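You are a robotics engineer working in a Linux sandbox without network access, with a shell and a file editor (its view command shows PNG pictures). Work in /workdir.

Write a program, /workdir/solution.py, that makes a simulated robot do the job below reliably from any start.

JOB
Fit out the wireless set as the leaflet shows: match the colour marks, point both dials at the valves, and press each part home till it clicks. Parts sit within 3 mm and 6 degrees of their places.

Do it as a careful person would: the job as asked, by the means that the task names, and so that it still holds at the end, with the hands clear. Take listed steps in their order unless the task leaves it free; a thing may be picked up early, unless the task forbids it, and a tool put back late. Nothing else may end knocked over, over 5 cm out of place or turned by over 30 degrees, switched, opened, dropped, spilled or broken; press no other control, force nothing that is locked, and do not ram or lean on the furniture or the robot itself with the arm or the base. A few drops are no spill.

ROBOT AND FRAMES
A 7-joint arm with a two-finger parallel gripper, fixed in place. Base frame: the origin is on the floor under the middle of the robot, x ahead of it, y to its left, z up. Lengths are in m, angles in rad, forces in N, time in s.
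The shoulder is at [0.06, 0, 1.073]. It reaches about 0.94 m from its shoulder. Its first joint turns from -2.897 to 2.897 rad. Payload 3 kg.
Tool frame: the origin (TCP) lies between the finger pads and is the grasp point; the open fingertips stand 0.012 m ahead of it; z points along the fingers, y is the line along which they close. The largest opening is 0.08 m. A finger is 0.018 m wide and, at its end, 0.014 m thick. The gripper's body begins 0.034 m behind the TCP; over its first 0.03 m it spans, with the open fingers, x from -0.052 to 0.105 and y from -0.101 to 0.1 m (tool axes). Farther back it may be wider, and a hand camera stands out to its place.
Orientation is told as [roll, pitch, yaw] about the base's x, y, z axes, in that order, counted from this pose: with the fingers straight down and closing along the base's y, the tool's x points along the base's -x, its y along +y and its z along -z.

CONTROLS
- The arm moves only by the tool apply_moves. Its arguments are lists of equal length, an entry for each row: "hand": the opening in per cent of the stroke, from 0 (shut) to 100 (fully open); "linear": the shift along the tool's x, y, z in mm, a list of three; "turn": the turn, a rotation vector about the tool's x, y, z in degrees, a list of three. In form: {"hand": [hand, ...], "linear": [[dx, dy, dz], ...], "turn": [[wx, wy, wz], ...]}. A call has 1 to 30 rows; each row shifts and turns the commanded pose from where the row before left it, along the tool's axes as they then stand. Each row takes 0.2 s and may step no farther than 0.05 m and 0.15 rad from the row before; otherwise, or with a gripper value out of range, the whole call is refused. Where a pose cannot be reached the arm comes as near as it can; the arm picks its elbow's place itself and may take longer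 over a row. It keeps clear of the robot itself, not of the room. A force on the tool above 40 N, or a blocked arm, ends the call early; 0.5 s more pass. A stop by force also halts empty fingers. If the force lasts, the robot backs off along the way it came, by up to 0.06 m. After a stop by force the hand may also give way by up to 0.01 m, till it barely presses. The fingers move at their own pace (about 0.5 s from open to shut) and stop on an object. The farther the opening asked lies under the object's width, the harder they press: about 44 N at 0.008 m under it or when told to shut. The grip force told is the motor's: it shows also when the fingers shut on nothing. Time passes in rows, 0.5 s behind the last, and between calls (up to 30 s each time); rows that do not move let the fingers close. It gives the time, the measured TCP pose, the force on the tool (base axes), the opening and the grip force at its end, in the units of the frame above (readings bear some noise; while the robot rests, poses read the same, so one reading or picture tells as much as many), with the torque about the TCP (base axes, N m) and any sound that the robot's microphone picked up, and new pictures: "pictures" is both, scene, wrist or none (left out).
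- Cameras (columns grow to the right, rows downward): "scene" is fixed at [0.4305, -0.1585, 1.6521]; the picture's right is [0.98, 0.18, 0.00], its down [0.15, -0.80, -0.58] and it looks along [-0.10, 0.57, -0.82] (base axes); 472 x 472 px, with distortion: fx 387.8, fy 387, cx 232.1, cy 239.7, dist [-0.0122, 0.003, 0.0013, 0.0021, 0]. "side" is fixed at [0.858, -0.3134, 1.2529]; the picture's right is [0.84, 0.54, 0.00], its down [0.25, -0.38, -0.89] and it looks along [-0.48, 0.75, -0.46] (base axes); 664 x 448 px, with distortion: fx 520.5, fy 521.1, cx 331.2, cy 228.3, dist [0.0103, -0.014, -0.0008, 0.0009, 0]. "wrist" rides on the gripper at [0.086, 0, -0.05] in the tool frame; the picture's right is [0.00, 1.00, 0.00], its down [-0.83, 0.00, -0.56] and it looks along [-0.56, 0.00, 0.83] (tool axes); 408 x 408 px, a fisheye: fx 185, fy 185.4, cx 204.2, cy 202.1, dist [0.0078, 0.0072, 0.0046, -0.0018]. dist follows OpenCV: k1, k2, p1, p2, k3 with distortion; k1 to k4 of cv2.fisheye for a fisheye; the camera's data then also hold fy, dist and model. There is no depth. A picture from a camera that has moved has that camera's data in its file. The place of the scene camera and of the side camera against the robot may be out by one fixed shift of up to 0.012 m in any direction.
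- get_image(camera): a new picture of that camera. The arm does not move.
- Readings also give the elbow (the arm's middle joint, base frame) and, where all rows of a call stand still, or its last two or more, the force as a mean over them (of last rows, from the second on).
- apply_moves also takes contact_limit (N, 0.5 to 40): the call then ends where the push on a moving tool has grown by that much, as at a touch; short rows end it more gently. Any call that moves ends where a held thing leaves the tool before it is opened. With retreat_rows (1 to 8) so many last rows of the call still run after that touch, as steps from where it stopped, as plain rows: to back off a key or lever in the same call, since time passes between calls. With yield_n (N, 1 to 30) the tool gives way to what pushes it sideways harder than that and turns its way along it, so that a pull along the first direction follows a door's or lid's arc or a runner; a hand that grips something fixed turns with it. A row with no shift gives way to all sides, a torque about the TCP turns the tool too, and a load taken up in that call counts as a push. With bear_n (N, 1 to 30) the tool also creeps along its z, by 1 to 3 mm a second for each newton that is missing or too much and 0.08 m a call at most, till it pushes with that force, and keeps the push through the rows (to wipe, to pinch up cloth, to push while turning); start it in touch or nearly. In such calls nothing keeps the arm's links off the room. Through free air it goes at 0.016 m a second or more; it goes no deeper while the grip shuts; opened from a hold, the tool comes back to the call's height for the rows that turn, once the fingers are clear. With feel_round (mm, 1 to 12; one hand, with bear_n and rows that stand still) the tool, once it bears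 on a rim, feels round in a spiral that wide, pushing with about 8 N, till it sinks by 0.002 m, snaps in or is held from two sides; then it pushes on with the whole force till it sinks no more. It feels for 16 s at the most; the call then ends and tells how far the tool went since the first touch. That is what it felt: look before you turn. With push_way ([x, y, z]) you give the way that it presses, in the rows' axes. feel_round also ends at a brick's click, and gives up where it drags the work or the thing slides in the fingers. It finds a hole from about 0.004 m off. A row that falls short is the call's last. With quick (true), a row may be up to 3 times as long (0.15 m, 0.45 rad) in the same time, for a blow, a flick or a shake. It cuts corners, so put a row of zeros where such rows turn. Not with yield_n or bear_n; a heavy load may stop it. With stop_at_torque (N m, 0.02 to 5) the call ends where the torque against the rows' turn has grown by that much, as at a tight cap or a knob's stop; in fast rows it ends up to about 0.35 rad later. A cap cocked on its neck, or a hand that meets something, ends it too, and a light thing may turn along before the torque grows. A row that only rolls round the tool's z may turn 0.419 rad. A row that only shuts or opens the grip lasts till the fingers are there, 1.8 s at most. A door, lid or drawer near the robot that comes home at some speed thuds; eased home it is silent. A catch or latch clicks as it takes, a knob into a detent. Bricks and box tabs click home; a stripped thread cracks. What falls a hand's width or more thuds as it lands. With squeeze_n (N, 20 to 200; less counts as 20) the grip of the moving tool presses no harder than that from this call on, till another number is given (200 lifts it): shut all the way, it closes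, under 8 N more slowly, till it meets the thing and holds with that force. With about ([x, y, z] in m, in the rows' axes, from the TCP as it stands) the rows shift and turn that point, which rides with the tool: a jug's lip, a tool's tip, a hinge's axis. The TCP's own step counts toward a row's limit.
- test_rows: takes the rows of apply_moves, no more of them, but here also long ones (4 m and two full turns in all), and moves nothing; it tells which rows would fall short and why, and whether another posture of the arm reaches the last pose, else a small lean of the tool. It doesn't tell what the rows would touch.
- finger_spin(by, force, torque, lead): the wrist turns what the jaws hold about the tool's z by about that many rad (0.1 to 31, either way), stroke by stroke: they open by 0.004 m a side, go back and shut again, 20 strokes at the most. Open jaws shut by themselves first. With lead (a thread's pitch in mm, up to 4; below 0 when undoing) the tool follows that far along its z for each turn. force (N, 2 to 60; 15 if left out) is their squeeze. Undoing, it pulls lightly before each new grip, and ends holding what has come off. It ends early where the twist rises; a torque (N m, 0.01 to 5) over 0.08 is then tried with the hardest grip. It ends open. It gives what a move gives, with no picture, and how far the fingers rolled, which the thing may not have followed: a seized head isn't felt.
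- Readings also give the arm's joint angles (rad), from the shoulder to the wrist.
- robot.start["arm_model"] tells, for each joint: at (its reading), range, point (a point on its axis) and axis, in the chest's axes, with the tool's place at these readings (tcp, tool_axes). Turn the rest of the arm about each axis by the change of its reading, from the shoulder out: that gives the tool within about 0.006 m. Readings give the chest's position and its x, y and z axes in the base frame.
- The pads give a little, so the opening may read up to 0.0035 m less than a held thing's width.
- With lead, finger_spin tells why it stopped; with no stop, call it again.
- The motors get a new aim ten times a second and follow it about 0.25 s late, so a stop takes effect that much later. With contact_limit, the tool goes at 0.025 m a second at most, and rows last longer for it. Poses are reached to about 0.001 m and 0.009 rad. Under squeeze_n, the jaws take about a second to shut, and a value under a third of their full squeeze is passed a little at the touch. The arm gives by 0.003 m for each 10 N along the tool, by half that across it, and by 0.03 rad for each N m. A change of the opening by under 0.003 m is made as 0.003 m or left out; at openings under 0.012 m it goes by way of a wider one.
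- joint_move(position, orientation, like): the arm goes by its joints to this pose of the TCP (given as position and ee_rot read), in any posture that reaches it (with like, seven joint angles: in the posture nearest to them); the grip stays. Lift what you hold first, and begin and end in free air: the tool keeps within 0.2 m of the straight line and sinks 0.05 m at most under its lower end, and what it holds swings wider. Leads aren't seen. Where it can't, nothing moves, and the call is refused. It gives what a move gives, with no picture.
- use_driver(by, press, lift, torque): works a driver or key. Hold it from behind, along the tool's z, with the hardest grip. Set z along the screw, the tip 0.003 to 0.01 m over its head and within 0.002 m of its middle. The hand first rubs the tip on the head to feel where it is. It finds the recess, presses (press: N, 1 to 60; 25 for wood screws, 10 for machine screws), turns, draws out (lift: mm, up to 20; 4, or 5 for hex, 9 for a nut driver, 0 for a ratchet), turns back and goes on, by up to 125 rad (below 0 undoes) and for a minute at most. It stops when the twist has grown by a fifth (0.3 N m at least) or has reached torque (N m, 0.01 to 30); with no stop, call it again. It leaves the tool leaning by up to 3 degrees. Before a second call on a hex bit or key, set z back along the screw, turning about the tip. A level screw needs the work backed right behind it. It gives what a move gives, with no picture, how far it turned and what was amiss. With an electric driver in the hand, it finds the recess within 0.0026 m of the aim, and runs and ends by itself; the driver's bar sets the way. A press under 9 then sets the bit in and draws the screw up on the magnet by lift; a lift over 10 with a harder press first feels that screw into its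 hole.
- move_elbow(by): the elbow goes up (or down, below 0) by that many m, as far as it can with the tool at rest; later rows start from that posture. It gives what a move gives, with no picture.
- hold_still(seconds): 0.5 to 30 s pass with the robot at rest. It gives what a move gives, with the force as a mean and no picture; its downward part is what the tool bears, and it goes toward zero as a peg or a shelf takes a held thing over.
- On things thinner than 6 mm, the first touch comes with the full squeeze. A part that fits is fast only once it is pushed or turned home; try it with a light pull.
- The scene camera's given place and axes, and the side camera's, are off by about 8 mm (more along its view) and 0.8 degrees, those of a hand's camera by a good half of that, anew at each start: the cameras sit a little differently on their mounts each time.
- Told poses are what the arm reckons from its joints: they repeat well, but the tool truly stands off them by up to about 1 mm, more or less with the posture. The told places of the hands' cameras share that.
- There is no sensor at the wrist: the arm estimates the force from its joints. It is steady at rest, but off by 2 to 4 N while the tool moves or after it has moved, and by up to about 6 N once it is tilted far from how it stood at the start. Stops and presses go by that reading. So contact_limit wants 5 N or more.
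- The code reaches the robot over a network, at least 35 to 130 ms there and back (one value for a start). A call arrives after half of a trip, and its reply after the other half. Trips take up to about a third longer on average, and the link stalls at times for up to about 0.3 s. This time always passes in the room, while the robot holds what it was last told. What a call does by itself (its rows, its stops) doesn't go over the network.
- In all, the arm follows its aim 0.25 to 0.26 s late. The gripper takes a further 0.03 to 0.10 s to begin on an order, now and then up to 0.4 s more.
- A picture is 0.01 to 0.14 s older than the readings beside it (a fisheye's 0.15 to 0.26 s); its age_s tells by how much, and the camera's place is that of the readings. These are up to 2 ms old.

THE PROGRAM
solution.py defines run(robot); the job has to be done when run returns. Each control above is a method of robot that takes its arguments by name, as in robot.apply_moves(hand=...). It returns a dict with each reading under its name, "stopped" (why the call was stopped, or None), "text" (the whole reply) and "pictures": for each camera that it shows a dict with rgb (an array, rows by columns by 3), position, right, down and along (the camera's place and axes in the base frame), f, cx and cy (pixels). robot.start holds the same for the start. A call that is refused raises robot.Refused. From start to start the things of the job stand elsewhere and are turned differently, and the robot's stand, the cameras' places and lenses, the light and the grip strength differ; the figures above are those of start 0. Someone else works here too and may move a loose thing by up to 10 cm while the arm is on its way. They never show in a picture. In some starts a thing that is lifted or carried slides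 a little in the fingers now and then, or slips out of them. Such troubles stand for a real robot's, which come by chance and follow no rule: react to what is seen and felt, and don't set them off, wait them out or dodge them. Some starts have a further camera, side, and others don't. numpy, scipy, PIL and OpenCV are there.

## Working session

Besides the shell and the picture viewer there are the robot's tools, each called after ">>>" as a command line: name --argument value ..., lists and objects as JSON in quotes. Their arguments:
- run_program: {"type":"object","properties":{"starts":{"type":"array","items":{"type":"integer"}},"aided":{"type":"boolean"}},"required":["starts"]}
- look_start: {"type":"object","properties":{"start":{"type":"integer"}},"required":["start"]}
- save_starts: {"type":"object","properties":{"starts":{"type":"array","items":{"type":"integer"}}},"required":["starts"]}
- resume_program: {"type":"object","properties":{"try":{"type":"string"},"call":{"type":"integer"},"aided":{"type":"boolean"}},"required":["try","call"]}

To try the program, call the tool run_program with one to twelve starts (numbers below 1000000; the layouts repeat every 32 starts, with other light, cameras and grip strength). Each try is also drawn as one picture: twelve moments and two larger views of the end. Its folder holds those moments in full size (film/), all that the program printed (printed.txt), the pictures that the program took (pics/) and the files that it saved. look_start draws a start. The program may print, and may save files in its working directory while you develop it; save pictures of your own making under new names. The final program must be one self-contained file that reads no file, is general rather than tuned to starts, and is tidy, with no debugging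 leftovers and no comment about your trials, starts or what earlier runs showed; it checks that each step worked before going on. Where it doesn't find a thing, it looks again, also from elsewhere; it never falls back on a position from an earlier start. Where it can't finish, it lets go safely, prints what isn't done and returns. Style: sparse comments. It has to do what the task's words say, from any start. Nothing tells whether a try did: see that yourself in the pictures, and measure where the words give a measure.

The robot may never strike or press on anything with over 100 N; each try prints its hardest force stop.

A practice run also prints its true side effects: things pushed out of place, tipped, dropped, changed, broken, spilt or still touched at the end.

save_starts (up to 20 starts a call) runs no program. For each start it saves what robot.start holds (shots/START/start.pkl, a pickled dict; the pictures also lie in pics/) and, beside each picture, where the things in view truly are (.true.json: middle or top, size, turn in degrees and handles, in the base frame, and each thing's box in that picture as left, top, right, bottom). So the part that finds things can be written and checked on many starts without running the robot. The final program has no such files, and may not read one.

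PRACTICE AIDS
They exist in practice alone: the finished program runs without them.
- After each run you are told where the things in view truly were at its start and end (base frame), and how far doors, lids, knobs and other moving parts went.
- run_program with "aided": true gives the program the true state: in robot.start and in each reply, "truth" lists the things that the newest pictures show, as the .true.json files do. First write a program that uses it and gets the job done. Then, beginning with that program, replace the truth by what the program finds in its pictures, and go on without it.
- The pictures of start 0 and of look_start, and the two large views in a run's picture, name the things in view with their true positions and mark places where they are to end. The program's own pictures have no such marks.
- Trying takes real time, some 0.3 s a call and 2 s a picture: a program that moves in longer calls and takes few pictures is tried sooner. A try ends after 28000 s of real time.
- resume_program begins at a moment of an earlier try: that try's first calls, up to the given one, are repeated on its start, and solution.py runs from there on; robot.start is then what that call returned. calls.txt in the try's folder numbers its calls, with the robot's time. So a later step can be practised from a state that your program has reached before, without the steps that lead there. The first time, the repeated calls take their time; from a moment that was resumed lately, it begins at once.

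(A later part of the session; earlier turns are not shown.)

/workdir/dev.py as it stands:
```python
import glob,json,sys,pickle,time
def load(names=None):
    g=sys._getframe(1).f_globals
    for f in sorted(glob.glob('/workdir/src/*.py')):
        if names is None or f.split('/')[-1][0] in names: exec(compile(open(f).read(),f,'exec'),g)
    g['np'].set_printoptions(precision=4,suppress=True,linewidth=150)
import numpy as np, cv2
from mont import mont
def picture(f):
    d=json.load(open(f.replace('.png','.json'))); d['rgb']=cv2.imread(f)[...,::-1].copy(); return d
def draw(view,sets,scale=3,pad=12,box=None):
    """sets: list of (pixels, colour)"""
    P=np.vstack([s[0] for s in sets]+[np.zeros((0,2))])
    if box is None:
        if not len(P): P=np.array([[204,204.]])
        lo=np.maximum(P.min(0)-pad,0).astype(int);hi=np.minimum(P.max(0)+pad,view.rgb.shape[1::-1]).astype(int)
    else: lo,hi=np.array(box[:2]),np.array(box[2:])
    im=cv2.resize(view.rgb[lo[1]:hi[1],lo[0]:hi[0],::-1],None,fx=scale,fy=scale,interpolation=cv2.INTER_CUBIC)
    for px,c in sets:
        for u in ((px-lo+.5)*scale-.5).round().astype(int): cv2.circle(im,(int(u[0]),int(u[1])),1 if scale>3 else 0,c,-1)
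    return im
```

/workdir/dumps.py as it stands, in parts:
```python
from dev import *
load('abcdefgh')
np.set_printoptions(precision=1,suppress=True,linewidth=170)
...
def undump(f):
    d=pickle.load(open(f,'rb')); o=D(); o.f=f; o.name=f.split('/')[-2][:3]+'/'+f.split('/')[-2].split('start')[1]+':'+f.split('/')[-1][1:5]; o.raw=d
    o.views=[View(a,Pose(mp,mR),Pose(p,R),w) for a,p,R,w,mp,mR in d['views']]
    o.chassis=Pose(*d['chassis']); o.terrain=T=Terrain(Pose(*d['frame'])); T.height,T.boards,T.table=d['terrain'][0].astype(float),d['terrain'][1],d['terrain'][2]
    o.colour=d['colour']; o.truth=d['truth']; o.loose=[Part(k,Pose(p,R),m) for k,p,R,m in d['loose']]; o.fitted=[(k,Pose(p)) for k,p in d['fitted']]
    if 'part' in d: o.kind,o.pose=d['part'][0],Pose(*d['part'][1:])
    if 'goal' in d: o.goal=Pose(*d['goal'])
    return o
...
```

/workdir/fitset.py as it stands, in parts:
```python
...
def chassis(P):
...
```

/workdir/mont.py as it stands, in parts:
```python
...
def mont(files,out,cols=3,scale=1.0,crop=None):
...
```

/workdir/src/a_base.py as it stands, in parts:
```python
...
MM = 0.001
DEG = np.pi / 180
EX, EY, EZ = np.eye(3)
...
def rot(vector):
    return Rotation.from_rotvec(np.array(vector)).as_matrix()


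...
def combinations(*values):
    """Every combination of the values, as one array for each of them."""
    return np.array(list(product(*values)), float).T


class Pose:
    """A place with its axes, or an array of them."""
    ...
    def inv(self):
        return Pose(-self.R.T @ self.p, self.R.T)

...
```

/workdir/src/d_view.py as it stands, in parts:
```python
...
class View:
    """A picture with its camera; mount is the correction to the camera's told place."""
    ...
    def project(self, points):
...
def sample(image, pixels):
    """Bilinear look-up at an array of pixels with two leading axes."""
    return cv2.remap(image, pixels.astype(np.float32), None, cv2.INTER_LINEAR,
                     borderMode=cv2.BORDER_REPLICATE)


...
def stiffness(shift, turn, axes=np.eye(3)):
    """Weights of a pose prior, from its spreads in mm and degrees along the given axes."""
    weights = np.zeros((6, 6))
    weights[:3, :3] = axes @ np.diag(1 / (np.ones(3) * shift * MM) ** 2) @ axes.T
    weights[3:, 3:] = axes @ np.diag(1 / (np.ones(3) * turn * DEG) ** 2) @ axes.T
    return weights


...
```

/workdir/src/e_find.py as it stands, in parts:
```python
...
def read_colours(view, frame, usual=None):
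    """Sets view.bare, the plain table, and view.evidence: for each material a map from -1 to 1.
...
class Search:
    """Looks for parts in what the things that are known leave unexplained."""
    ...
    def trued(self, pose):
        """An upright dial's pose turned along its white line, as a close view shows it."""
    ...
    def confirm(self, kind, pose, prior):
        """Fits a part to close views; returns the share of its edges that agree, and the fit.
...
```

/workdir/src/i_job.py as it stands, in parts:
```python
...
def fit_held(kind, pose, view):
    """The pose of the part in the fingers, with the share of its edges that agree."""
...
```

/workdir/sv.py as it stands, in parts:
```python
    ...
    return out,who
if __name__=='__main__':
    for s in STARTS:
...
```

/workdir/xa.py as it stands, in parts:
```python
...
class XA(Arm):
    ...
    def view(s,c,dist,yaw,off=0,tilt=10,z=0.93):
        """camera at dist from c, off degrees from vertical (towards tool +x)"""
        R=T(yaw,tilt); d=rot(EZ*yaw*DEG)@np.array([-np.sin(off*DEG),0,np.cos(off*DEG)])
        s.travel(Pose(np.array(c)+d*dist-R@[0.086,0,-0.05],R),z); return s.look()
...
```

View /workdir/runs/024_start43/film.png

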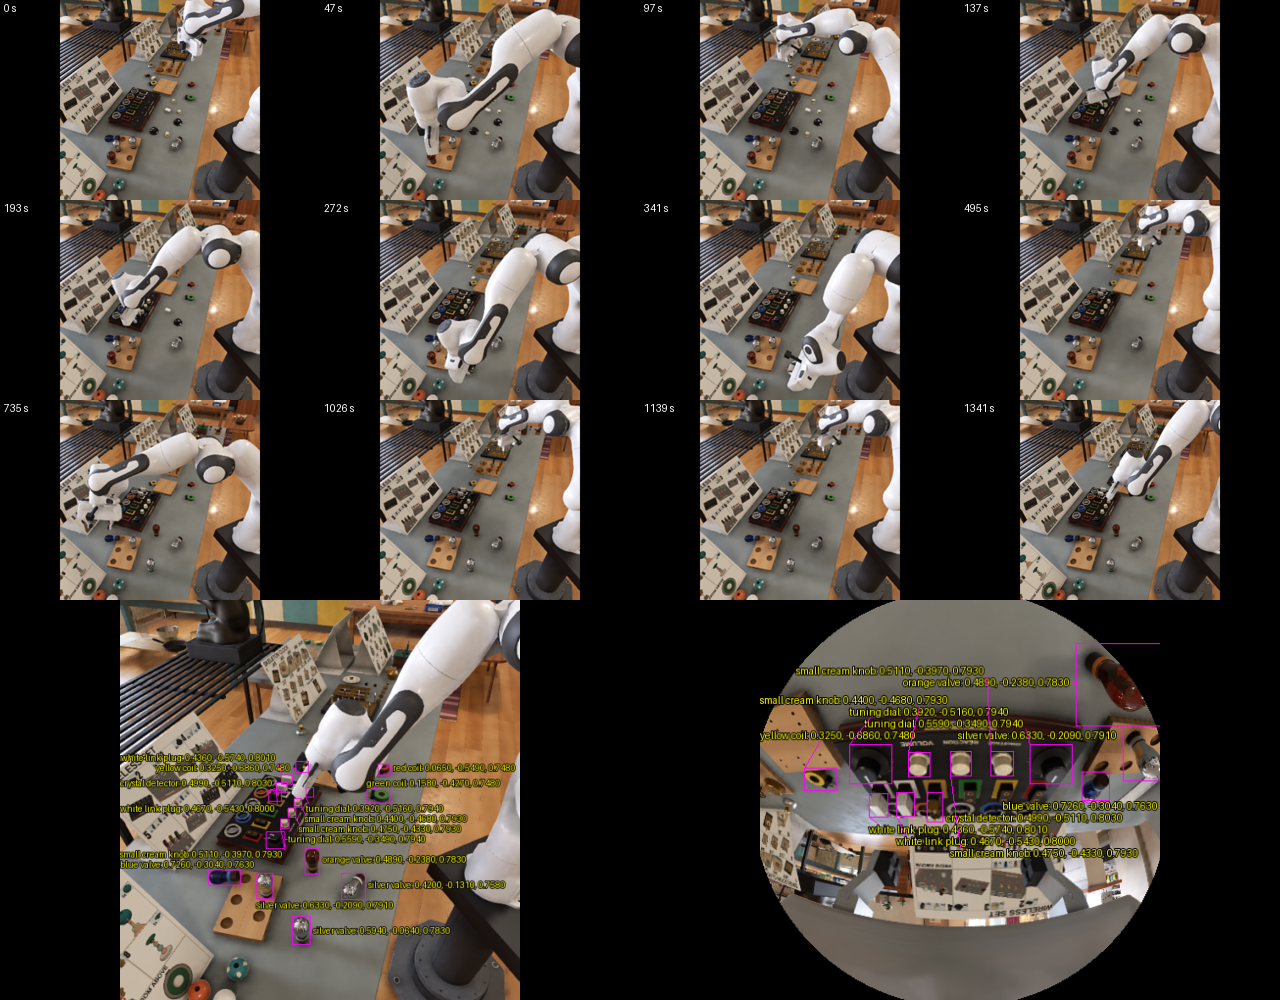

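```bash
cd /workdir && cat > t44.py <<'E'
from dumps import *
def yaw(P): return np.arctan2(P.R[1,0],P.R[0,0])/DEG
w=lambda a:(a+180)%360-180
def tr(o):
    ts=[t for t in o.truth if 'dial' in t['name']]
    return min(ts,key=lambda t:np.linalg.norm(o.pose.p-t['centre']))['yaw'] if ts else np.nan
for d in sorted(glob.glob('runs/024_*')):
    last=None
    for f in sorted(glob.glob(d+'/d*_recheck.pkl')+glob.glob(d+'/d*_align.pkl')):
        if pickle.load(open(f,'rb'))['part'][0]!='dial': continue
        o=undump(f); v=o.views[0]; read_colours(v,o.terrain.frame,o.colour); S=Search([v],o.terrain,[])
        if 'recheck' in f:
            pose=S.confirm('dial',o.pose,stiffness((0.5,0.5,0.15),(0.3,0.3,1)))[1]; P=S.trued(pose); last=(w(yaw(pose)-tr(o)),w(yaw(P)-tr(o)) if P else np.nan)
        else:
            P=S.trued(fit_held('dial',o.pose,v)[0])
            print(o.name,'table: old %.1f trued %.1f'%last,'| hand: model %.1f trued %.1f'%(w(yaw(o.pose)-tr(o)),w(yaw(P)-tr(o)) if P else np.nan),'seat x %.0f'%(o.chassis.inv()(o.goal.p)[0]*1000),'true-seat %.1f'%w(tr(o)-yaw(o.goal)),'chassis %.1f'%yaw(o.chassis))
E
python3 t44.py
```

```text
Traceback (most recent call last):
  File "/workdir/t44.py", line 15, in <module>
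    P=S.trued(fit_held('dial',o.pose,v)[0])
              ^^^^^^^^
NameError: name 'fit_held' is not defined
```

```bash
cd /workdir && sed -i "s/load('abcdefgh')/load('abcdefghi')/" dumps.py && python3 t44.py
```

```text
024/18:0143 table: old 2.7 trued -0.9 | hand: model -0.2 trued 0.4 seat x -118 true-seat -0.1 chassis -89.9
024/18:0166 table: old 5.9 trued 0.9 | hand: model -0.1 trued -3.7 seat x 118 true-seat -0.1 chassis -89.9
024/20:0127 table: old -0.5 trued -0.4 | hand: model 4.1 trued 0.8 seat x -118 true-seat -4.1 chassis -89.9
024/20:0150 table: old 0.5 trued 0.1 | hand: model 0.1 trued -0.6 seat x 118 true-seat -0.1 chassis -89.9
024/21:0155 table: old 0.4 trued 0.4 | hand: model -3.2 trued 0.8 seat x -118 true-seat 3.0 chassis -90.0
024/21:0176 table: old 0.7 trued -0.4 | hand: model -0.3 trued -0.6 seat x 118 true-seat 0.0 chassis -90.0
024/23:0132 table: old -1.4 trued 0.9 | hand: model 0.2 trued 1.2 seat x -118 true-seat -0.0 chassis -90.0
024/23:0165 table: old 1.1 trued -0.5 | hand: model -0.2 trued -0.7 seat x 118 true-seat -0.0 chassis -90.0
024/27:0153 table: old -0.9 trued 1.8 | hand: model 1.2 trued nan seat x -118 true-seat -1.1 chassis -44.9
024/27:0178 table: old -0.3 trued 0.4 | hand: model 1.0 trued 5.0 seat x 118 true-seat -1.1 chassis -44.9
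024/29:0171 table: old -0.6 trued 0.0 | hand: model 0.1 trued -0.4 seat x -118 true-seat 0.0 chassis -90.0
024/29:0195 table: old 1.6 trued 0.5 | hand: model 0.1 trued -0.0 seat x 118 true-seat 0.0 chassis -90.0
024/30:0155 table: old -0.6 trued -0.0 | hand: model -0.0 trued 0.0 seat x -118 true-seat 0.1 chassis -45.1
024/30:0178 table: old 0.0 trued 0.6 | hand: model 2.8 trued 0.0 seat x 118 true-seat -2.9 chassis -45.1
024/31:0144 table: old 1.3 trued 0.5 | hand: model 0.6 trued 0.4 seat x -118 true-seat -1.0 chassis -90.0
024/31:0179 table: old 0.3 trued -0.2 | hand: model -0.1 trued -0.3 seat x 118 true-seat -0.0 chassis -90.0
024/4:0167 table: old -0.6 trued -4.5 | hand: model -5.0 trued -0.6 seat x -118 true-seat 5.1 chassis -90.1
024/4:0191 table: old -0.1 trued -0.3 | hand: model -0.2 trued -0.4 seat x 118 true-seat 0.1 chassis -90.1
024/43:0126 table: old 1.7 trued -0.1 | hand: model 0.1 trued -0.4 seat x -118 true-seat 0.1 chassis -135.1
024/43:0149 table: old 0.6 trued 0.5 | hand: model -0.2 trued -0.4 seat x 118 true-seat 0.1 chassis -135.1
024/7:0136 table: old -1.2 trued 0.3 | hand: model -0.0 trued -0.6 seat x -118 true-seat 0.2 chassis -45.2
024/7:0185 table: old 0.7 trued 0.4 | hand: model 0.9 trued -0.1 seat x 118 true-seat -0.8 chassis -45.2
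024/9:0132 table: old -1.2 trued 0.2 | hand: model 0.2 trued 0.2 seat x -118 true-seat 0.1 chassis -90.1
024/9:0156 table: old -0.3 trued -0.7 | hand: model -0.1 trued 0.1 seat x 118 true-seat 0.1 chassis -90.1
```

```bash
cd /workdir && cat > t45.py <<'E'
from dumps import *
import os
def yaw(P): return np.arctan2(P.R[1,0],P.R[0,0])/DEG
w=lambda a:(a+180)%360-180
if not os.path.exists('dialset.pkl'):
    L=[]
    for f in sorted(glob.glob('runs/02[124]_*/d*_recheck.pkl')+glob.glob('runs/02[124]_*/d*_align.pkl')):
        if pickle.load(open(f,'rb'))['part'][0]!='dial': continue
        o=undump(f); v=o.views[0]; ts=[t for t in o.truth if 'dial' in t['name']]
        if not ts: continue
        t=min(ts,key=lambda t:np.linalg.norm(o.pose.p-t['centre']))
        if t['tilt']>15 or np.linalg.norm(o.pose(EZ*.012)-t['centre'])>.009: continue
        read_colours(v,o.terrain.frame,o.colour); S=Search([v],o.terrain,[])
        P=S.confirm('dial',o.pose,stiffness((0.5,0.5,0.15),(0.3,0.3,1)))[1] if 'recheck' in f else fit_held('dial',o.pose,v)[0]
        L.append((o.name,'align' in f,o.raw['views'][0],P.p.copy(),P.R.copy(),t['yaw']))
    pickle.dump(L,open('dialset.pkl','wb'))
L=[(n,al,View(a[0],Pose(a[4],a[5]),Pose(a[1],a[2]),a[3]),Pose(p,R),y) for n,al,a,p,R,y in pickle.load(open('dialset.pkl','rb'))]
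def rect(v,P):
    x,y=np.meshgrid(np.arange(-8,8,.15),np.arange(20,-6,-.15)); return v.rgb,sample(v.rgb,v.project(P(np.dstack([x,y,0*x+24.5])*MM)))
def line(view,pose):
    for _ in range(2):
        x,y=np.meshgrid(np.arange(-6,6.1,0.2),np.arange(3,12.1,0.5))
        grey=sample(view.image,view.project(pose(np.dstack([x,y,0*x+24.5])*MM))).min(2)
        ridge=np.minimum(grey[:,10:-10]-grey[:,:-20],grey[:,10:-10]-grey[:,20:]); ridge=np.maximum(ridge,0)
        slant,shift=combinations(np.arange(-12,12.1,0.25),np.arange(-2.5,2.6,0.05))
        cols=(shift[:,None]-np.tan(slant*DEG)[:,None]*(y[:,0]-7.5)+4)/0.2
        score=sample(ndimage.gaussian_filter1d(ridge,2.5,axis=1),np.dstack([cols,0*cols+np.arange(len(y))])).mean(1)
        pose=pose@Pose(R=rot(EZ*slant[score.argmax()]*DEG))
    return pose
def line2(view,pose):
    x,y=np.meshgrid(np.arange(-4.5,4.6,0.25),np.arange(-3,13.5,0.25))
    for _ in range(2):
        grey=sample(view.image,view.project(pose(np.dstack([x,y,0*x+24.5])*MM))).min(2)
        grey=grey-ndimage.grey_opening(grey,size=(1,25))
        white=np.clip(grey/np.percentile(grey,95)-0.3,0,0.5)
        lab,_=ndimage.label(white>0); k=np.bincount(lab.ravel(),white.ravel()).argmax(); white=white*(lab==k)
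        (xx,xy),(_,yy)=np.cov(x.ravel(),y.ravel(),aweights=white.ravel())
        pose=pose@Pose(R=rot(EZ*np.arctan2(-2*xy,yy-xx)/2))
    return pose
if __name__=='__main__':
    E=[];ims=[]
    for n,al,v,P,y in L:
        v.seen=np.ones(v.rgb.shape[:2],bool); S=Search.__new__(Search); S.views=[v]; S.read=lambda i,p,m:(0,np.ones(p.shape[:-1]))
        a=S.trued(P); e=[w(yaw(Q)-y) if Q else np.nan for Q in (a,line(v,P),line2(v,P))]; E.append([al]+e)
        if not np.max(np.abs(e))<1.9:
            print(n,al,np.array(e)); im=rect(v,P)[1][...,::-1].copy(); im=np.uint8(np.clip(im*(230./im.max()),0,255)); cv2.putText(im,n[2:],(0,10),0,.35,(0,255,255)); ims.append(im)
    E=np.array(E)
    for k in (0,1): e=E[E[:,0]==k,1:]; print(k,len(e),np.nanstd(e,0).round(2).tolist(),np.nanmax(np.abs(e),0))
    mont(ims,'v/a.png',10,1.2)
E
python3 t45.py
```

```text
021/19:0142 True [-4.2  0.8  0.1]
022/12:0153 True [2.4 1.1 2.4]
022/17:0134 True [-0.4 -2.  -0.2]
022/19:0131 True [-5.5  1.1  0.1]
022/25:0128 True [ 3.5 -0.3  0.4]
022/28:0178 True [ 2.1 -1.4 -0.1]
022/7:0166 True [-2.3  0.1  0.2]
022/8:0178 False [1.6 1.9 1.5]
022/8:0186 True [1.3 5.  1.4]
024/18:0166 True [-3.7 -1.3 -1.2]
024/27:0153 True [ nan -2.8 -2.3]
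024/27:0178 True [5.  0.9 0.9]
024/4:0157 False [-4.5 -0.3 -1.5]
0 75 [0.76, 0.8, 0.56] [4.5 1.9 1.8]
1 73 [1.4, 0.96, 0.69] [5.5 5.  2.4]
```

View /workdir/v/a.png

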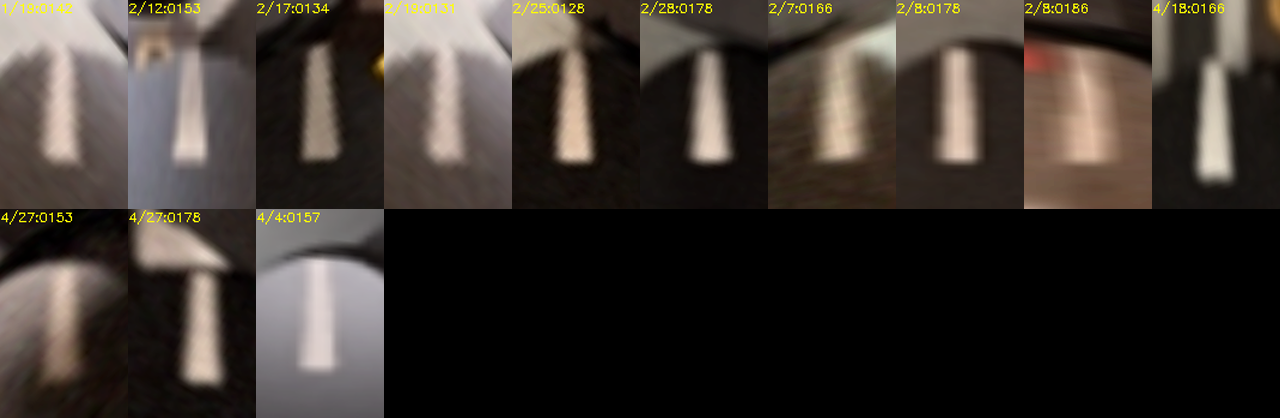

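```bash
cd /workdir && for s in 20 29 31 27; do echo == $s; grep -B7 -A4 "TROUBLE" runs/024_start$s/log.txt | grep -v "survey\|relocate" | sed 's/; the commanded pose.*one//; s/ERR.*//' | cut -c1-330 | head -48; done; grep -h refused runs/024_*/log.txt | sed 's/.*\] //' | cut -c1-200 | sort | uniq -c
```

```text
== 20
 335 1110 press 3.9 [-6.4  0.9 22.6] [1.4 0.6 9.1]
 336 1113   >> None ['heard: snap'] [ 0.5 -0.2 21.2] w 45.0
 336 1113 press 2.6 [ 0.5 -0.2 21.2] [ 3.3 -0.5  9.8]
 339 1122 PLAN fit red [ 195. -263.    8.] -> [-122.    5.] c2.9 (az-162 ln22 cam-22) (az175 ln69 cam+65)
 347 1141 inspect red 0.75 0.95 moved [0.  0.2 0.1] 0.41 
 347 1141 PLAN fit red [ 195. -263.    8.] -> [-122.    5.] c2.8 (az-173 ln35 cam-35) (az180 ln55 cam+55)
 348 1145 travel 0
 348 1145 TROUBLE no clear way
 383 1253 PLAN fit red [ 195. -263.    8.] -> [-122.    5.] c3.5 (az162 ln45 cam+45) (az-158 ln50 cam-40)
 389 1292 inspect red 0.76 0.93 moved [0.1 0.1 0.1] 0.22 
== 29
 316 1094 try 0.24 [-1.4 -0.5 10.2]
 317 1098   >> None ['heard: snap'] [-4.5  0.  19.2] w 49.0
 317 1098 press 2.34 [-4.5  0.  19.2] [ 1.4  1.2 10.2]
 320 1107 PLAN fit yellow [ 274. -325.    8.] -> [-68.   5.] c2.0 (az133 ln30 cam-30) (az180 ln60 cam+60)
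 328 1127 inspect yellow 0.69 0.76 moved [-0.1  0.1  0.2] 0.11 
 328 1128 PLAN fit yellow [ 274. -325.    9.] -> [-68.   5.] c2.0 (az133 ln30 cam-30) (az180 ln60 cam+60)
 329 1132 travel 0
 329 1132 TROUBLE no clear way
 364 1237 PLAN fit yellow [ 274. -324.    8.] -> [-68.   5.] c4.6 (az109 ln49 cam+49) (az-155 ln46 cam-37)
 370 1278 inspect yellow 0.74 0.79 moved [0.  0.8 0.2] 0.44 
== 31
 337  994 recheck yellow 0.81 0.81 moved [ 0.2 -0.2  0.1] 1.02 
 342 1003 gripped 43.9 45.72 [-0.2 -0.3  0.2] [1.4 0.2 1.3]
 348 1037 put [0.5 0.3 0.4] [1.9 1.  1.6]
 350 1040 PLAN fit yellow [-270. -361.    8.] -> [-68.   5.] c3.1 (az-75 ln35 cam-35) (az0 ln55 cam+55)
 358 1055 inspect yellow 0.6 0.8 moved [-0.4 -0.6  0.9] 0.86 
 358 1055 PLAN fit yellow [-269. -361.    9.] -> [-68.   5.] c2.3 (az-74 ln35 cam-35) (az0 ln55 cam+55)
 359 1059 travel 0
 359 1059 TROUBLE no clear way
 394 1159 PLAN stage yellow [-269. -362.    9.] -> [ -18. -197.] c6.6 (az115 ln10 cam+10) (az90 ln10 cam+10)
 398 1203 recheck yellow 0.76 0.76 moved [0.7 0.8 0.1] 0.72 
 401 1210 gripped 43.9 45.69 [0.  0.1 0.2] [ 1.8 -0.4  2. ]
 406 1231 put [-0.1 -0.3 -0. ] [ 0.2 -0.7  1.2]
 408 1235 PLAN fit yellow [ -18. -197.    8.] -> [-68.   5.] c3.4 (az-105 ln35 cam-35) (az0 ln55 cam+55)
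 416 1252 inspect yellow 0.67 0.77 moved [-0.  -0.9  0.5] 4.29 
 416 1252 PLAN fit yellow [ -17. -197.    9.] -> [-68.   5.] c3.2 (az-101 ln35 cam-35) (az0 ln55 cam+55)
 417 1256 travel 0
 417 1256 TROUBLE no clear way
 452 1370 PLAN fit yellow [ -17. -197.    8.] -> [-68.   5.] c6.8 (az-102 ln35 cam-35) (az0 ln55 cam+55)
 458 1404 inspect yellow 0.67 0.77 moved [0.2 0.3 0.3] 1.16 
 458 1408 PLAN fit yellow [ -18. -197.    9.] -> [-68.   5.] c6.2 (az-101 ln35 cam-35) (az0 ln55 cam+55)
 459 1413 travel 0
 459 1413 TROUBLE no clear way
 494 1508 PLAN fit yellow [ -17. -197.    8.] -> [-68.   5.] c7.7 (az-125 ln52 cam+52) (az-152 ln44 cam-34)
 500 1565 inspect yellow 0.67 0.74 moved [0.1 0.5 0.3] 0.64 
== 27
 464 1603 PLAN fit orange [  11. -207.   19.] -> [62. 71.] c1.5 (az-45 ln54 cam+54) (az-45 ln30 cam-30)
 469 1614 recheck orange 0.4 0.4 moved [-0.6  0.2 -0. ] 0.32 
 477 1633 inspect orange 0.65 0.8 moved [-1.5  3.6  0.4] 15.83 
 477 1645 PLAN fit orange [   8. -206.   20.] -> [62. 71.] c5.3 (az-61 ln34 cam-34) (az-120 ln50 cam+50)
 482 1670 recheck orange 0.63 0.63 moved [ 0.  -0.  -0.1] 0.02 
 486 1680 gripped 38.2 40.0 [ 0.2  0.1 -0.3] [-0.8 -0.2  0. ]
 489 1689 refused [ 0.2  0.3  0.3  2.3 -2.  -0.4  1.3] [ 0.7  0.6 -0.   1.6 -1.3  0.4 -1.5] it found no way there; nothing moved
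 490 1697 TROUBLE the arm fell short
 491 1702 refused [ 1.2  1.1 -0.8  0.9 -2.8 -0.6  0.7] [ 1.2  0.9 -0.8  0.9 -2.8 -0.6  0.7] it found no way there; nothing moved
 492 1708 TROUBLE the arm fell short
 494 1716 refused [ 1.3  0.6 -1.   1.2 -2.5 -0.5  0.6] [ 1.2  0.4 -0.5  1.4 -1.5  0.7  0. ] it found no way there; nothing moved
 499 1742   >> stopped in row 5: the force on the tool changed by as much as was asked; the commanded pose now lies on the row's line, as far along as the tool got [] [ 0.6 -0.9 -0.1] w 37.8
 499 1742 put [0.2 0.8 3.6] [ 0.6 -0.9 -0.1]
     11 it found no way there; nothing moved
```

```bash
cd /workdir && for s in 18 21 30; do echo == $s; grep -B5 -A3 "40 N" runs/024_start$s/log.txt | grep -v "survey\|relocate" | sed 's/; the commanded pose.*one//' | cut -c1-230 | head -48; done; grep "PLAN\|TROUBLE\|missed\|NOSOCKET" runs/024_start30/log.txt | cut -c1-150 | awk 'NR>5'
```

```text
== 18
 646 2040 press 10.21 [-0.5  0.6  5.2] [-0.6 -0.2  4.3]
 647 2042 press 8.01 [-0.8  0.1  5.3] [-0.8 -0.4  4.8]
 648 2044 press 7.61 [-2.8 -1.   9.6] [-0.7 -0.3  7. ]
 648 2044 try 4.11 [-2.8 -1.   9.6]
 649 2046 press 6.41 [-3.3 -0.1 14.9] [ 0.2 -0.3 10.8]
 650 2049   >> stopped in row 2: the force on the tool passed its limit at 40 N (the readings are from after the stop) ['heard: snap'] [1.4 0.2 0.2] w 38.2
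 650 2049 press 2.41 [1.4 0.2 0.2] [0. 0. 0.]
 653 2060 PLAN stage blue [-242.  -22.   19.] -> [-100. -210.] c5.5 (az-156 ln10 cam+10) (az90 ln10 cam+10)
 658 2075 recheck blue 0.65 0.65 moved [-1.1  0.2  0.1] 0.68 ERR [-0.9 -1.3  0.2] tilt 84/84
== 21
 405 1469 press 3.79 [-4.3 -0.1 23.2] [ 1.1 -0.6  9.2]
 406 1472 press 3.69 [-3.1 -1.2 24.6] [ 2.1 -0.4 10.8]
 407 1476 press 3.59 [-3.  -0.1 28.1] [ 3.  -0.2 12.2]
 417 1509   >> stopped in row 9: the force on the tool changed by as much as was asked; the commanded pose now lies on the row's line, as far along as the tool got [] [-2.1 -0.1  1.5] w 0.0
 418 1513 press 4.12 [-1.1  0.9  9.6] [ 0.9 -0.1  4.8]
 419 1517   >> stopped in row 2: the force on the tool passed its limit at 40 N (the readings are from after the stop) ['heard: snap'] [-1.   0.2  2.4] w 0.0
 419 1517 press 3.12 [-1.   0.2  2.4] [0. 0. 0.]
 419 1517 pressed True [ 2.1 -0.1  0.1]
 421 1521 PLAN fit yellow [ 317. -238.    8.] -> [-68.   5.] c4.8 (az39 ln30 cam-30) (az173 ln61 cam+58)
== 30
 716 2324 press 11.43 [-1.5 -0.8  7.8] [0.3 0.2 5. ]
 717 2327 press 9.63 [1.6 0.2 6.2] [0.7 0.4 4.7]
 718 2329 press 9.53 [-1.1 -0.4  9.5] [0.5 0.3 6.8]
 718 2329 try 6.03 [-1.1 -0.4  9.5]
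 719 2331 press 8.43 [-1.8 -0.7 14.5] [ 0.6  0.3 10.7]
 720 2334   >> stopped in row 2: the force on the tool passed its limit at 40 N (the readings are from after the stop) ['heard: snap'] [-1.5  0.6  1. ] w 38.1
 720 2334 press 4.13 [-1.5  0.6  1. ] [0. 0. 0.]
 723 2343 PLAN drag orange [-425. -151.   19.] -> [-442. -204.] c9.2 (az167 ln0 cam+0) (az167 ln0 cam+0)
 731 2364 inspect orange 0.51 0.88 moved [ 0.7 -0.1  0.1] 0.44 ERR [-0.8 -0.2 -0.2] tilt 84/84
 165  664 PLAN fit dial [  -1. -299.   12.] -> [118. -67.] c0.3 (az144 ln15 cam+15) (az165 ln15 cam+15)
 188  711 PLAN fit detector [ 167. -335.    9.] -> [38.  5.] c0.5 (az176 ln49 cam+49) (az-0 ln41 cam-41)
 210  767 PLAN stage link [ 106. -213.    8.] -> [ -17. -236.] c4.1 (az68 ln10 cam-10) (az90 ln10 cam-10)
 227  799 PLAN fit link [ -17. -236.    8.] -> [84.  5.] c0.6 (az180 ln49 cam+49) (az-0 ln41 cam-41)
 263  889 PLAN stage link [324.  66.   8.] -> [ -15. -236.] c6.6 (az-139 ln30 cam+30) (az75 ln30 cam+30)
 270  907 PLAN stage link [324.  67.   8.] -> [ -17. -237.] c6.0 (az-139 ln40 cam+40) (az-30 ln40 cam+40)
 286  959 PLAN fit link [ -17. -237.    8.] -> [128.   5.] c1.6 (az-120 ln49 cam+49) (az-0 ln41 cam-41)
 298  985 TROUBLE the link slipped out of the hand
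 331 1090 PLAN stage link [-115. -242.   12.] -> [-109. -257.] c14.1 (az54 ln40 cam+40) (az15 ln30 cam-30)
 337 1147 PLAN stage link [-115. -242.   11.] -> [-109. -257.] c13.4 (az54 ln40 cam+40) (az15 ln30 cam-30)
 353 1204 PLAN stage link [-109. -257.   11.] -> [-105. -255.] c7.1 (az-165 ln30 cam+30) (az120 ln10 cam+10)
 361 1222 PLAN fit link [-108. -258.    8.] -> [128.   5.] c2.0 (az-165 ln49 cam+49) (az-0 ln41 cam-41)
 386 1291 PLAN drag red [  59. -144.    8.] -> [  45. -203.] c7.7 (az167 ln0 cam-0) (az167 ln0 cam-0)
 394 1333 PLAN drag red [  58. -144.    8.] -> [  46. -203.] c7.7 (az167 ln0 cam-0) (az167 ln0 cam-0)
 411 1379 PLAN stage red [  46. -202.    8.] -> [ -93. -244.] c5.3 (az17 ln10 cam+10) (az134 ln10 cam+10)
 420 1409 TROUBLE the red slipped out of the hand
 455 1508 PLAN fit red [  59. -205.    8.] -> [-122.    5.] c0.8 (az-33 ln30 cam-30) (az-0 ln60 cam+60)
 461 1555 PLAN fit red [  59. -205.    8.] -> [-122.    5.] c0.6 (az-34 ln45 cam+45) (az-0 ln45 cam-45)
 482 1624 PLAN drag yellow [ 102. -135.    8.] -> [ 113. -174.] c7.8 (az167 ln0 cam+0) (az167 ln0 cam+0)
 490 1657 PLAN drag yellow [ 101. -135.    8.] -> [ 102. -159.] c7.6 (az167 ln0 cam-0) (az167 ln0 cam-0)
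 507 1703 PLAN stage yellow [ 102. -158.    8.] -> [ -83. -244.] c7.4 (az121 ln10 cam+10) (az45 ln10 cam+10)
 522 1744 PLAN fit yellow [ -83. -244.    8.] -> [-68.   5.] c1.7 (az60 ln35 cam-35) (az-0 ln55 cam+55)
 530 1760 PLAN fit yellow [ -84. -245.    8.] -> [-68.   5.] c1.7 (az60 ln35 cam-35) (az-0 ln55 cam+55)
 555 1844 PLAN stage green [ 410. -156.    8.] -> [ -79. -252.] c5.3 (az-179 ln10 cam+10) (az-180 ln10 cam+10)
 563 1871 PLAN stage green [ 411. -155.    9.] -> [ -82. -246.] c5.3 (az167 ln0 cam-0) (az70 ln0 cam+0)
 577 1928 PLAN fit green [ -82. -246.    8.] -> [-14.   5.] c1.8 (az45 ln30 cam-30) (az-0 ln60 cam+60)
 585 1945 PLAN fit green [ -82. -247.    8.] -> [-14.   5.] c1.8 (az46 ln30 cam-30) (az-0 ln60 cam+60)
 610 2034 PLAN fit silver [-290.  -85.   64.] -> [-124.   71.] c0.0 (az13 ln25 cam+25) (az-75 ln25 cam+25)
 618 2051 PLAN fit silver [-291.  -85.   64.] -> [-124.   71.] c0.0 (az6 ln25 cam+25) (az-75 ln25 cam+25)
 645 2122 PLAN stage blue [-225.  -10.   19.] -> [  15. -236.] c8.3 (az-8 ln20 cam+20) (az180 ln20 cam+20)
 653 2148 PLAN stage blue [-224.  -11.   19.] -> [ -84. -237.] c7.7 (az-112 ln8 cam+0) (az167 ln8 cam-0)
 669 2203 PLAN fit blue [ -84. -237.   19.] -> [-62.  71.] c0.2 (az75 ln54 cam+54) (az-45 ln30 cam-30)
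 696 2280 PLAN fit silver [-339. -285.   19.] -> [-0. 71.] c0.6 (az-156 ln54 cam+54) (az-60 ln30 cam-30)
 723 2343 PLAN drag orange [-425. -151.   19.] -> [-442. -204.] c9.2 (az167 ln0 cam+0) (az167 ln0 cam+0)
 731 2368 PLAN drag orange [-425. -151.   19.] -> [-441. -203.] c9.0 (az167 ln0 cam+0) (az167 ln0 cam+0)
 751 2431 PLAN fit orange [-430. -171.   19.] -> [62. 71.] c3.8 (az-100 ln54 cam+54) (az-45 ln30 cam-30)
 758 2451 missed [ 6.1  0.  -4.6] [ 2.  -1.3 -0.9]
 767 2470 PLAN fit orange [-429. -171.   19.] -> [62. 71.] c4.6 (az-100 ln29 cam-29) (az-45 ln55 cam+55)
 773 2490 missed [-5.8 -0.  -9.8] [ 1.3 -0.5  1.2]
 782 2526 PLAN fit orange [-428. -171.   19.] -> [62. 71.] c6.4 (az-98 ln54 cam+54) (az-45 ln30 cam-30)
 789 2567 missed [ 4.2 -0.6 -3.2] [-0.2 -2.   1.9]
 798 2602 PLAN fit orange [-429. -171.   19.] -> [62. 71.] c7.6 (az-99 ln29 cam-29) (az-45 ln55 cam+55)
 804 2643 missed [-5.5  1.  -9.2] [ 0.7 -1.7 -0.9]
 813 2679 PLAN fit orange [-429. -171.   19.] -> [62. 71.] c9.4 (az-99 ln54 cam+54) (az-45 ln30 cam-30)
 820 2715 missed [ 3.6 -0.6 -2.6] [ 1. -1.  2.]
 829 2748 PLAN fit orange [-429. -171.   19.] -> [62. 71.] c10.6 (az-100 ln29 cam-29) (az-45 ln55 cam+55)
 835 2785 missed [-3.9  1.  -7.8] [ 2.3 -0.3 -1. ]
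 844 2819 PLAN fit orange [-428. -171.   19.] -> [62. 71.] c12.4 (az-99 ln54 cam+54) (az-45 ln30 cam-30)
 851 2856 missed [ 3.3 -0.8 -2.3] [ 2.1 -1.4  2.3]
 860 2888 PLAN fit orange [-429. -171.   19.] -> [62. 71.] c13.6 (az-99 ln29 cam-29) (az-45 ln55 cam+55)
 866 2924 missed [-3.6 -0.2 -6.1] [ 1.5 -0.6  0.1]
 875 2959 PLAN drag orange [-429. -171.   19.] -> [-430. -226.] c13.7 (az167 ln0 cam+0) (az167 ln0 cam+0)
 893 3016 PLAN drag orange [-427. -153.   19.] -> [-445. -206.] c14.4 (az167 ln0 cam+0) (az167 ln0 cam+0)
 899 3047 PLAN drag orange [-428. -154.   19.] -> [-445. -206.] c14.4 (az167 ln0 cam+0) (az167 ln0 cam+0)
 919 3106 PLAN drag orange [-413. -164.   19.] -> [-424. -202.] c13.9 (az167 ln0 cam+0) (az167 ln0 cam+0)
 925 3144 PLAN drag orange [-413. -164.   19.] -> [-421. -218.] c13.8 (az167 ln0 cam+0) (az167 ln0 cam+0)
 943 3198 PLAN drag orange [-424. -153.   19.] -> [-437. -207.] c14.7 (az-15 ln10 cam-10) (az-15 ln10 cam-10)
 949 3216 PLAN drag orange [-422. -154.   19.] -> [-433. -208.] c14.4 (az167 ln0 cam+0) (az167 ln0 cam+0)
 967 3262 PLAN drag orange [-428. -172.   19.] -> [-435. -212.] c14.2 (az167 ln0 cam+0) (az167 ln0 cam+0)
 987 3321 PLAN drag orange [-419. -164.   19.] -> [-431. -218.] c13.8 (az167 ln0 cam+0) (az167 ln0 cam+0)
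 993 3357 PLAN drag orange [-419. -164.   19.] -> [-431. -218.] c13.6 (az167 ln0 cam+0) (az167 ln0 cam+0)
1013 3412 PLAN drag orange [-428. -146.   19.] -> [-448. -197.] c15.1 (az-15 ln20 cam-20) (az-15 ln20 cam-20)
1019 3431 PLAN drag orange [-428. -146.   19.] -> [-447. -197.] c15.1 (az-15 ln20 cam-20) (az-15 ln20 cam-20)
1037 3478 PLAN fit orange [-429. -183.   19.] -> [62. 71.] c6.6 (az-87 ln39 cam-39) (az-45 ln45 cam+45)
1044 3507 PLAN fit orange [-429. -183.   19.] -> [62. 71.] c10.4 (az-87 ln39 cam+39) (az-60 ln45 cam-45)
1071 3575 PLAN stage silver [-250. -212.   19.] -> [ -80. -238.] c7.1 (az-93 ln8 cam+0) (az150 ln8 cam-0)
1079 3606 PLAN stage silver [-249. -211.   19.] -> [ -80. -238.] c7.1 (az-93 ln8 cam+0) (az150 ln8 cam-0)
1095 3647 PLAN fit silver [ -80. -238.   19.] -> [124.  71.] c0.1 (az60 ln44 cam+44) (az-45 ln40 cam-40)
```

```bash
cd /workdir; ls; wc -l src/*.py devtail.py; cat build.py; cat ed.py; cat lg.sh; cat dumps.py
```

```text
__pycache__
ba.py
both.sh
build.py
cal4.npy
cam0.py
dev.py
devtail.py
dials.pkl
dialset.pkl
dumps.py
ed.py
fitset.py
hand.pkl
lg.sh
mont.py
mount4.pkl
pics
runs
sets.pkl
shots
solution.py
src
st.py
start0
sv.py
t1.py
t10.py
t11.py
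t12.py
t13.py
t14.py
t15.py
t16.py
t2.py
t20.py
t21.py
t22.py
t3.py
t30.py
t31.py
t32.py
t33.py
t34.py
t35.py
t36.py
t4.py
t40.py
t41.py
t42.py
t43.py
t44.py
t45.py
t5.py
t6.py
t7.py
t8.py
t9.py
tr.py
v
xa.py
xb.py
xf.py
xl.py
   103 src/a_base.py
   148 src/b_shape.py
   156 src/c_model.py
   244 src/d_view.py
   376 src/e_find.py
   187 src/f_arm.py
   381 src/g_plan.py
    95 src/h_bench.py
   476 src/i_job.py
    91 devtail.py
  2257 total
import glob,sys
text=''.join(open(f).read() for f in sorted(glob.glob('/workdir/src/*.py')))
if 'final' in sys.argv: text=''.join(l for l in text.splitlines(True) if not l.rstrip().endswith('#dev'))
else: text+=open('/workdir/devtail.py').read()+''.join('\n'+a for a in sys.argv[1:])+'\n'
open('/workdir/solution.py','w').write(text); compile(text,'solution.py','exec')
def sub(p,*pairs):
    p='/workdir/'+p; s=open(p).read()
    for a,b in zip(pairs[::2],pairs[1::2]):
        assert s.count(a)==1,(p,a,s.count(a)); s=s.replace(a,b)
    open(p,'w').write(s)
#!/bin/bash
# short log
grep -v "press \|  >> None\|force on the tool changed" runs/$1/log.txt | sed 's/ model ERR/ mE/; s/ fit ERR/ fE/; s/; the commanded pose is now the measured one//; s/  */ /g; s/\[ /[/g; s/\. / /g' | cut -c1-${2:-170}
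from dev import *
load('abcdefghi')
np.set_printoptions(precision=1,suppress=True,linewidth=170)
NAMES={'silver valve':'silver','blue valve':'blue','orange valve':'orange','red coil':'red','yellow coil':'yellow','green coil':'green','crystal detector':'detector','white link plug':'link','tuning dial':'dial','small cream knob':'knob'}
MIDS=dict(link=6,detector=9,red=21,yellow=23,green=25,knob=10,dial=12,silver=43.5,blue=43.5,orange=43.5)
class D: pass
def undump(f):
    d=pickle.load(open(f,'rb')); o=D(); o.f=f; o.name=f.split('/')[-2][:3]+'/'+f.split('/')[-2].split('start')[1]+':'+f.split('/')[-1][1:5]; o.raw=d
    o.views=[View(a,Pose(mp,mR),Pose(p,R),w) for a,p,R,w,mp,mR in d['views']]
    o.chassis=Pose(*d['chassis']); o.terrain=T=Terrain(Pose(*d['frame'])); T.height,T.boards,T.table=d['terrain'][0].astype(float),d['terrain'][1],d['terrain'][2]
    o.colour=d['colour']; o.truth=d['truth']; o.loose=[Part(k,Pose(p,R),m) for k,p,R,m in d['loose']]; o.fitted=[(k,Pose(p)) for k,p in d['fitted']]
    if 'part' in d: o.kind,o.pose=d['part'][0],Pose(*d['part'][1:])
    if 'goal' in d: o.goal=Pose(*d['goal'])
    return o
def bench(o,start=None):
    B=Bench(Kinematics(pickle.load(open(f'shots/{start}/start.pkl','rb'))) if start is not None else None,o.chassis); B.terrain,B.loose,B.fitted=o.terrain,o.loose,o.fitted; return B
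def err(o,kind,pose):
    c=pose(EZ*MIDS[kind]*MM); ts=[t for t in o.truth if NAMES.get(t['name'])==kind]
    if not ts: return np.full(3,np.nan)
    t=min(ts,key=lambda t:np.linalg.norm(c-t['centre'])); return (c-t['centre'])/MM
def crop(view,shape,poses,tag,r=70,sc=2.4):
    P=[view.project(p(Edges(view,shape,p).points)) for p in poses]; c=view.project(poses[0](shape.skin(7)[0].mean(0)))
    lo=np.clip(c-r,0,408-2*r).astype(int); im=cv2.resize(view.rgb[lo[1]:lo[1]+2*r,lo[0]:lo[0]+2*r,::-1],None,fx=sc,fy=sc,interpolation=cv2.INTER_CUBIC)
    for px,col in zip(P,((255,0,255),(0,255,0))):
        for u in ((px-lo+.5)*sc-.5).round().astype(int): cv2.circle(im,(int(u[0]),int(u[1])),0,col,-1)
    cv2.putText(im,tag,(2,12),0,.45,(0,255,255)); return im
```

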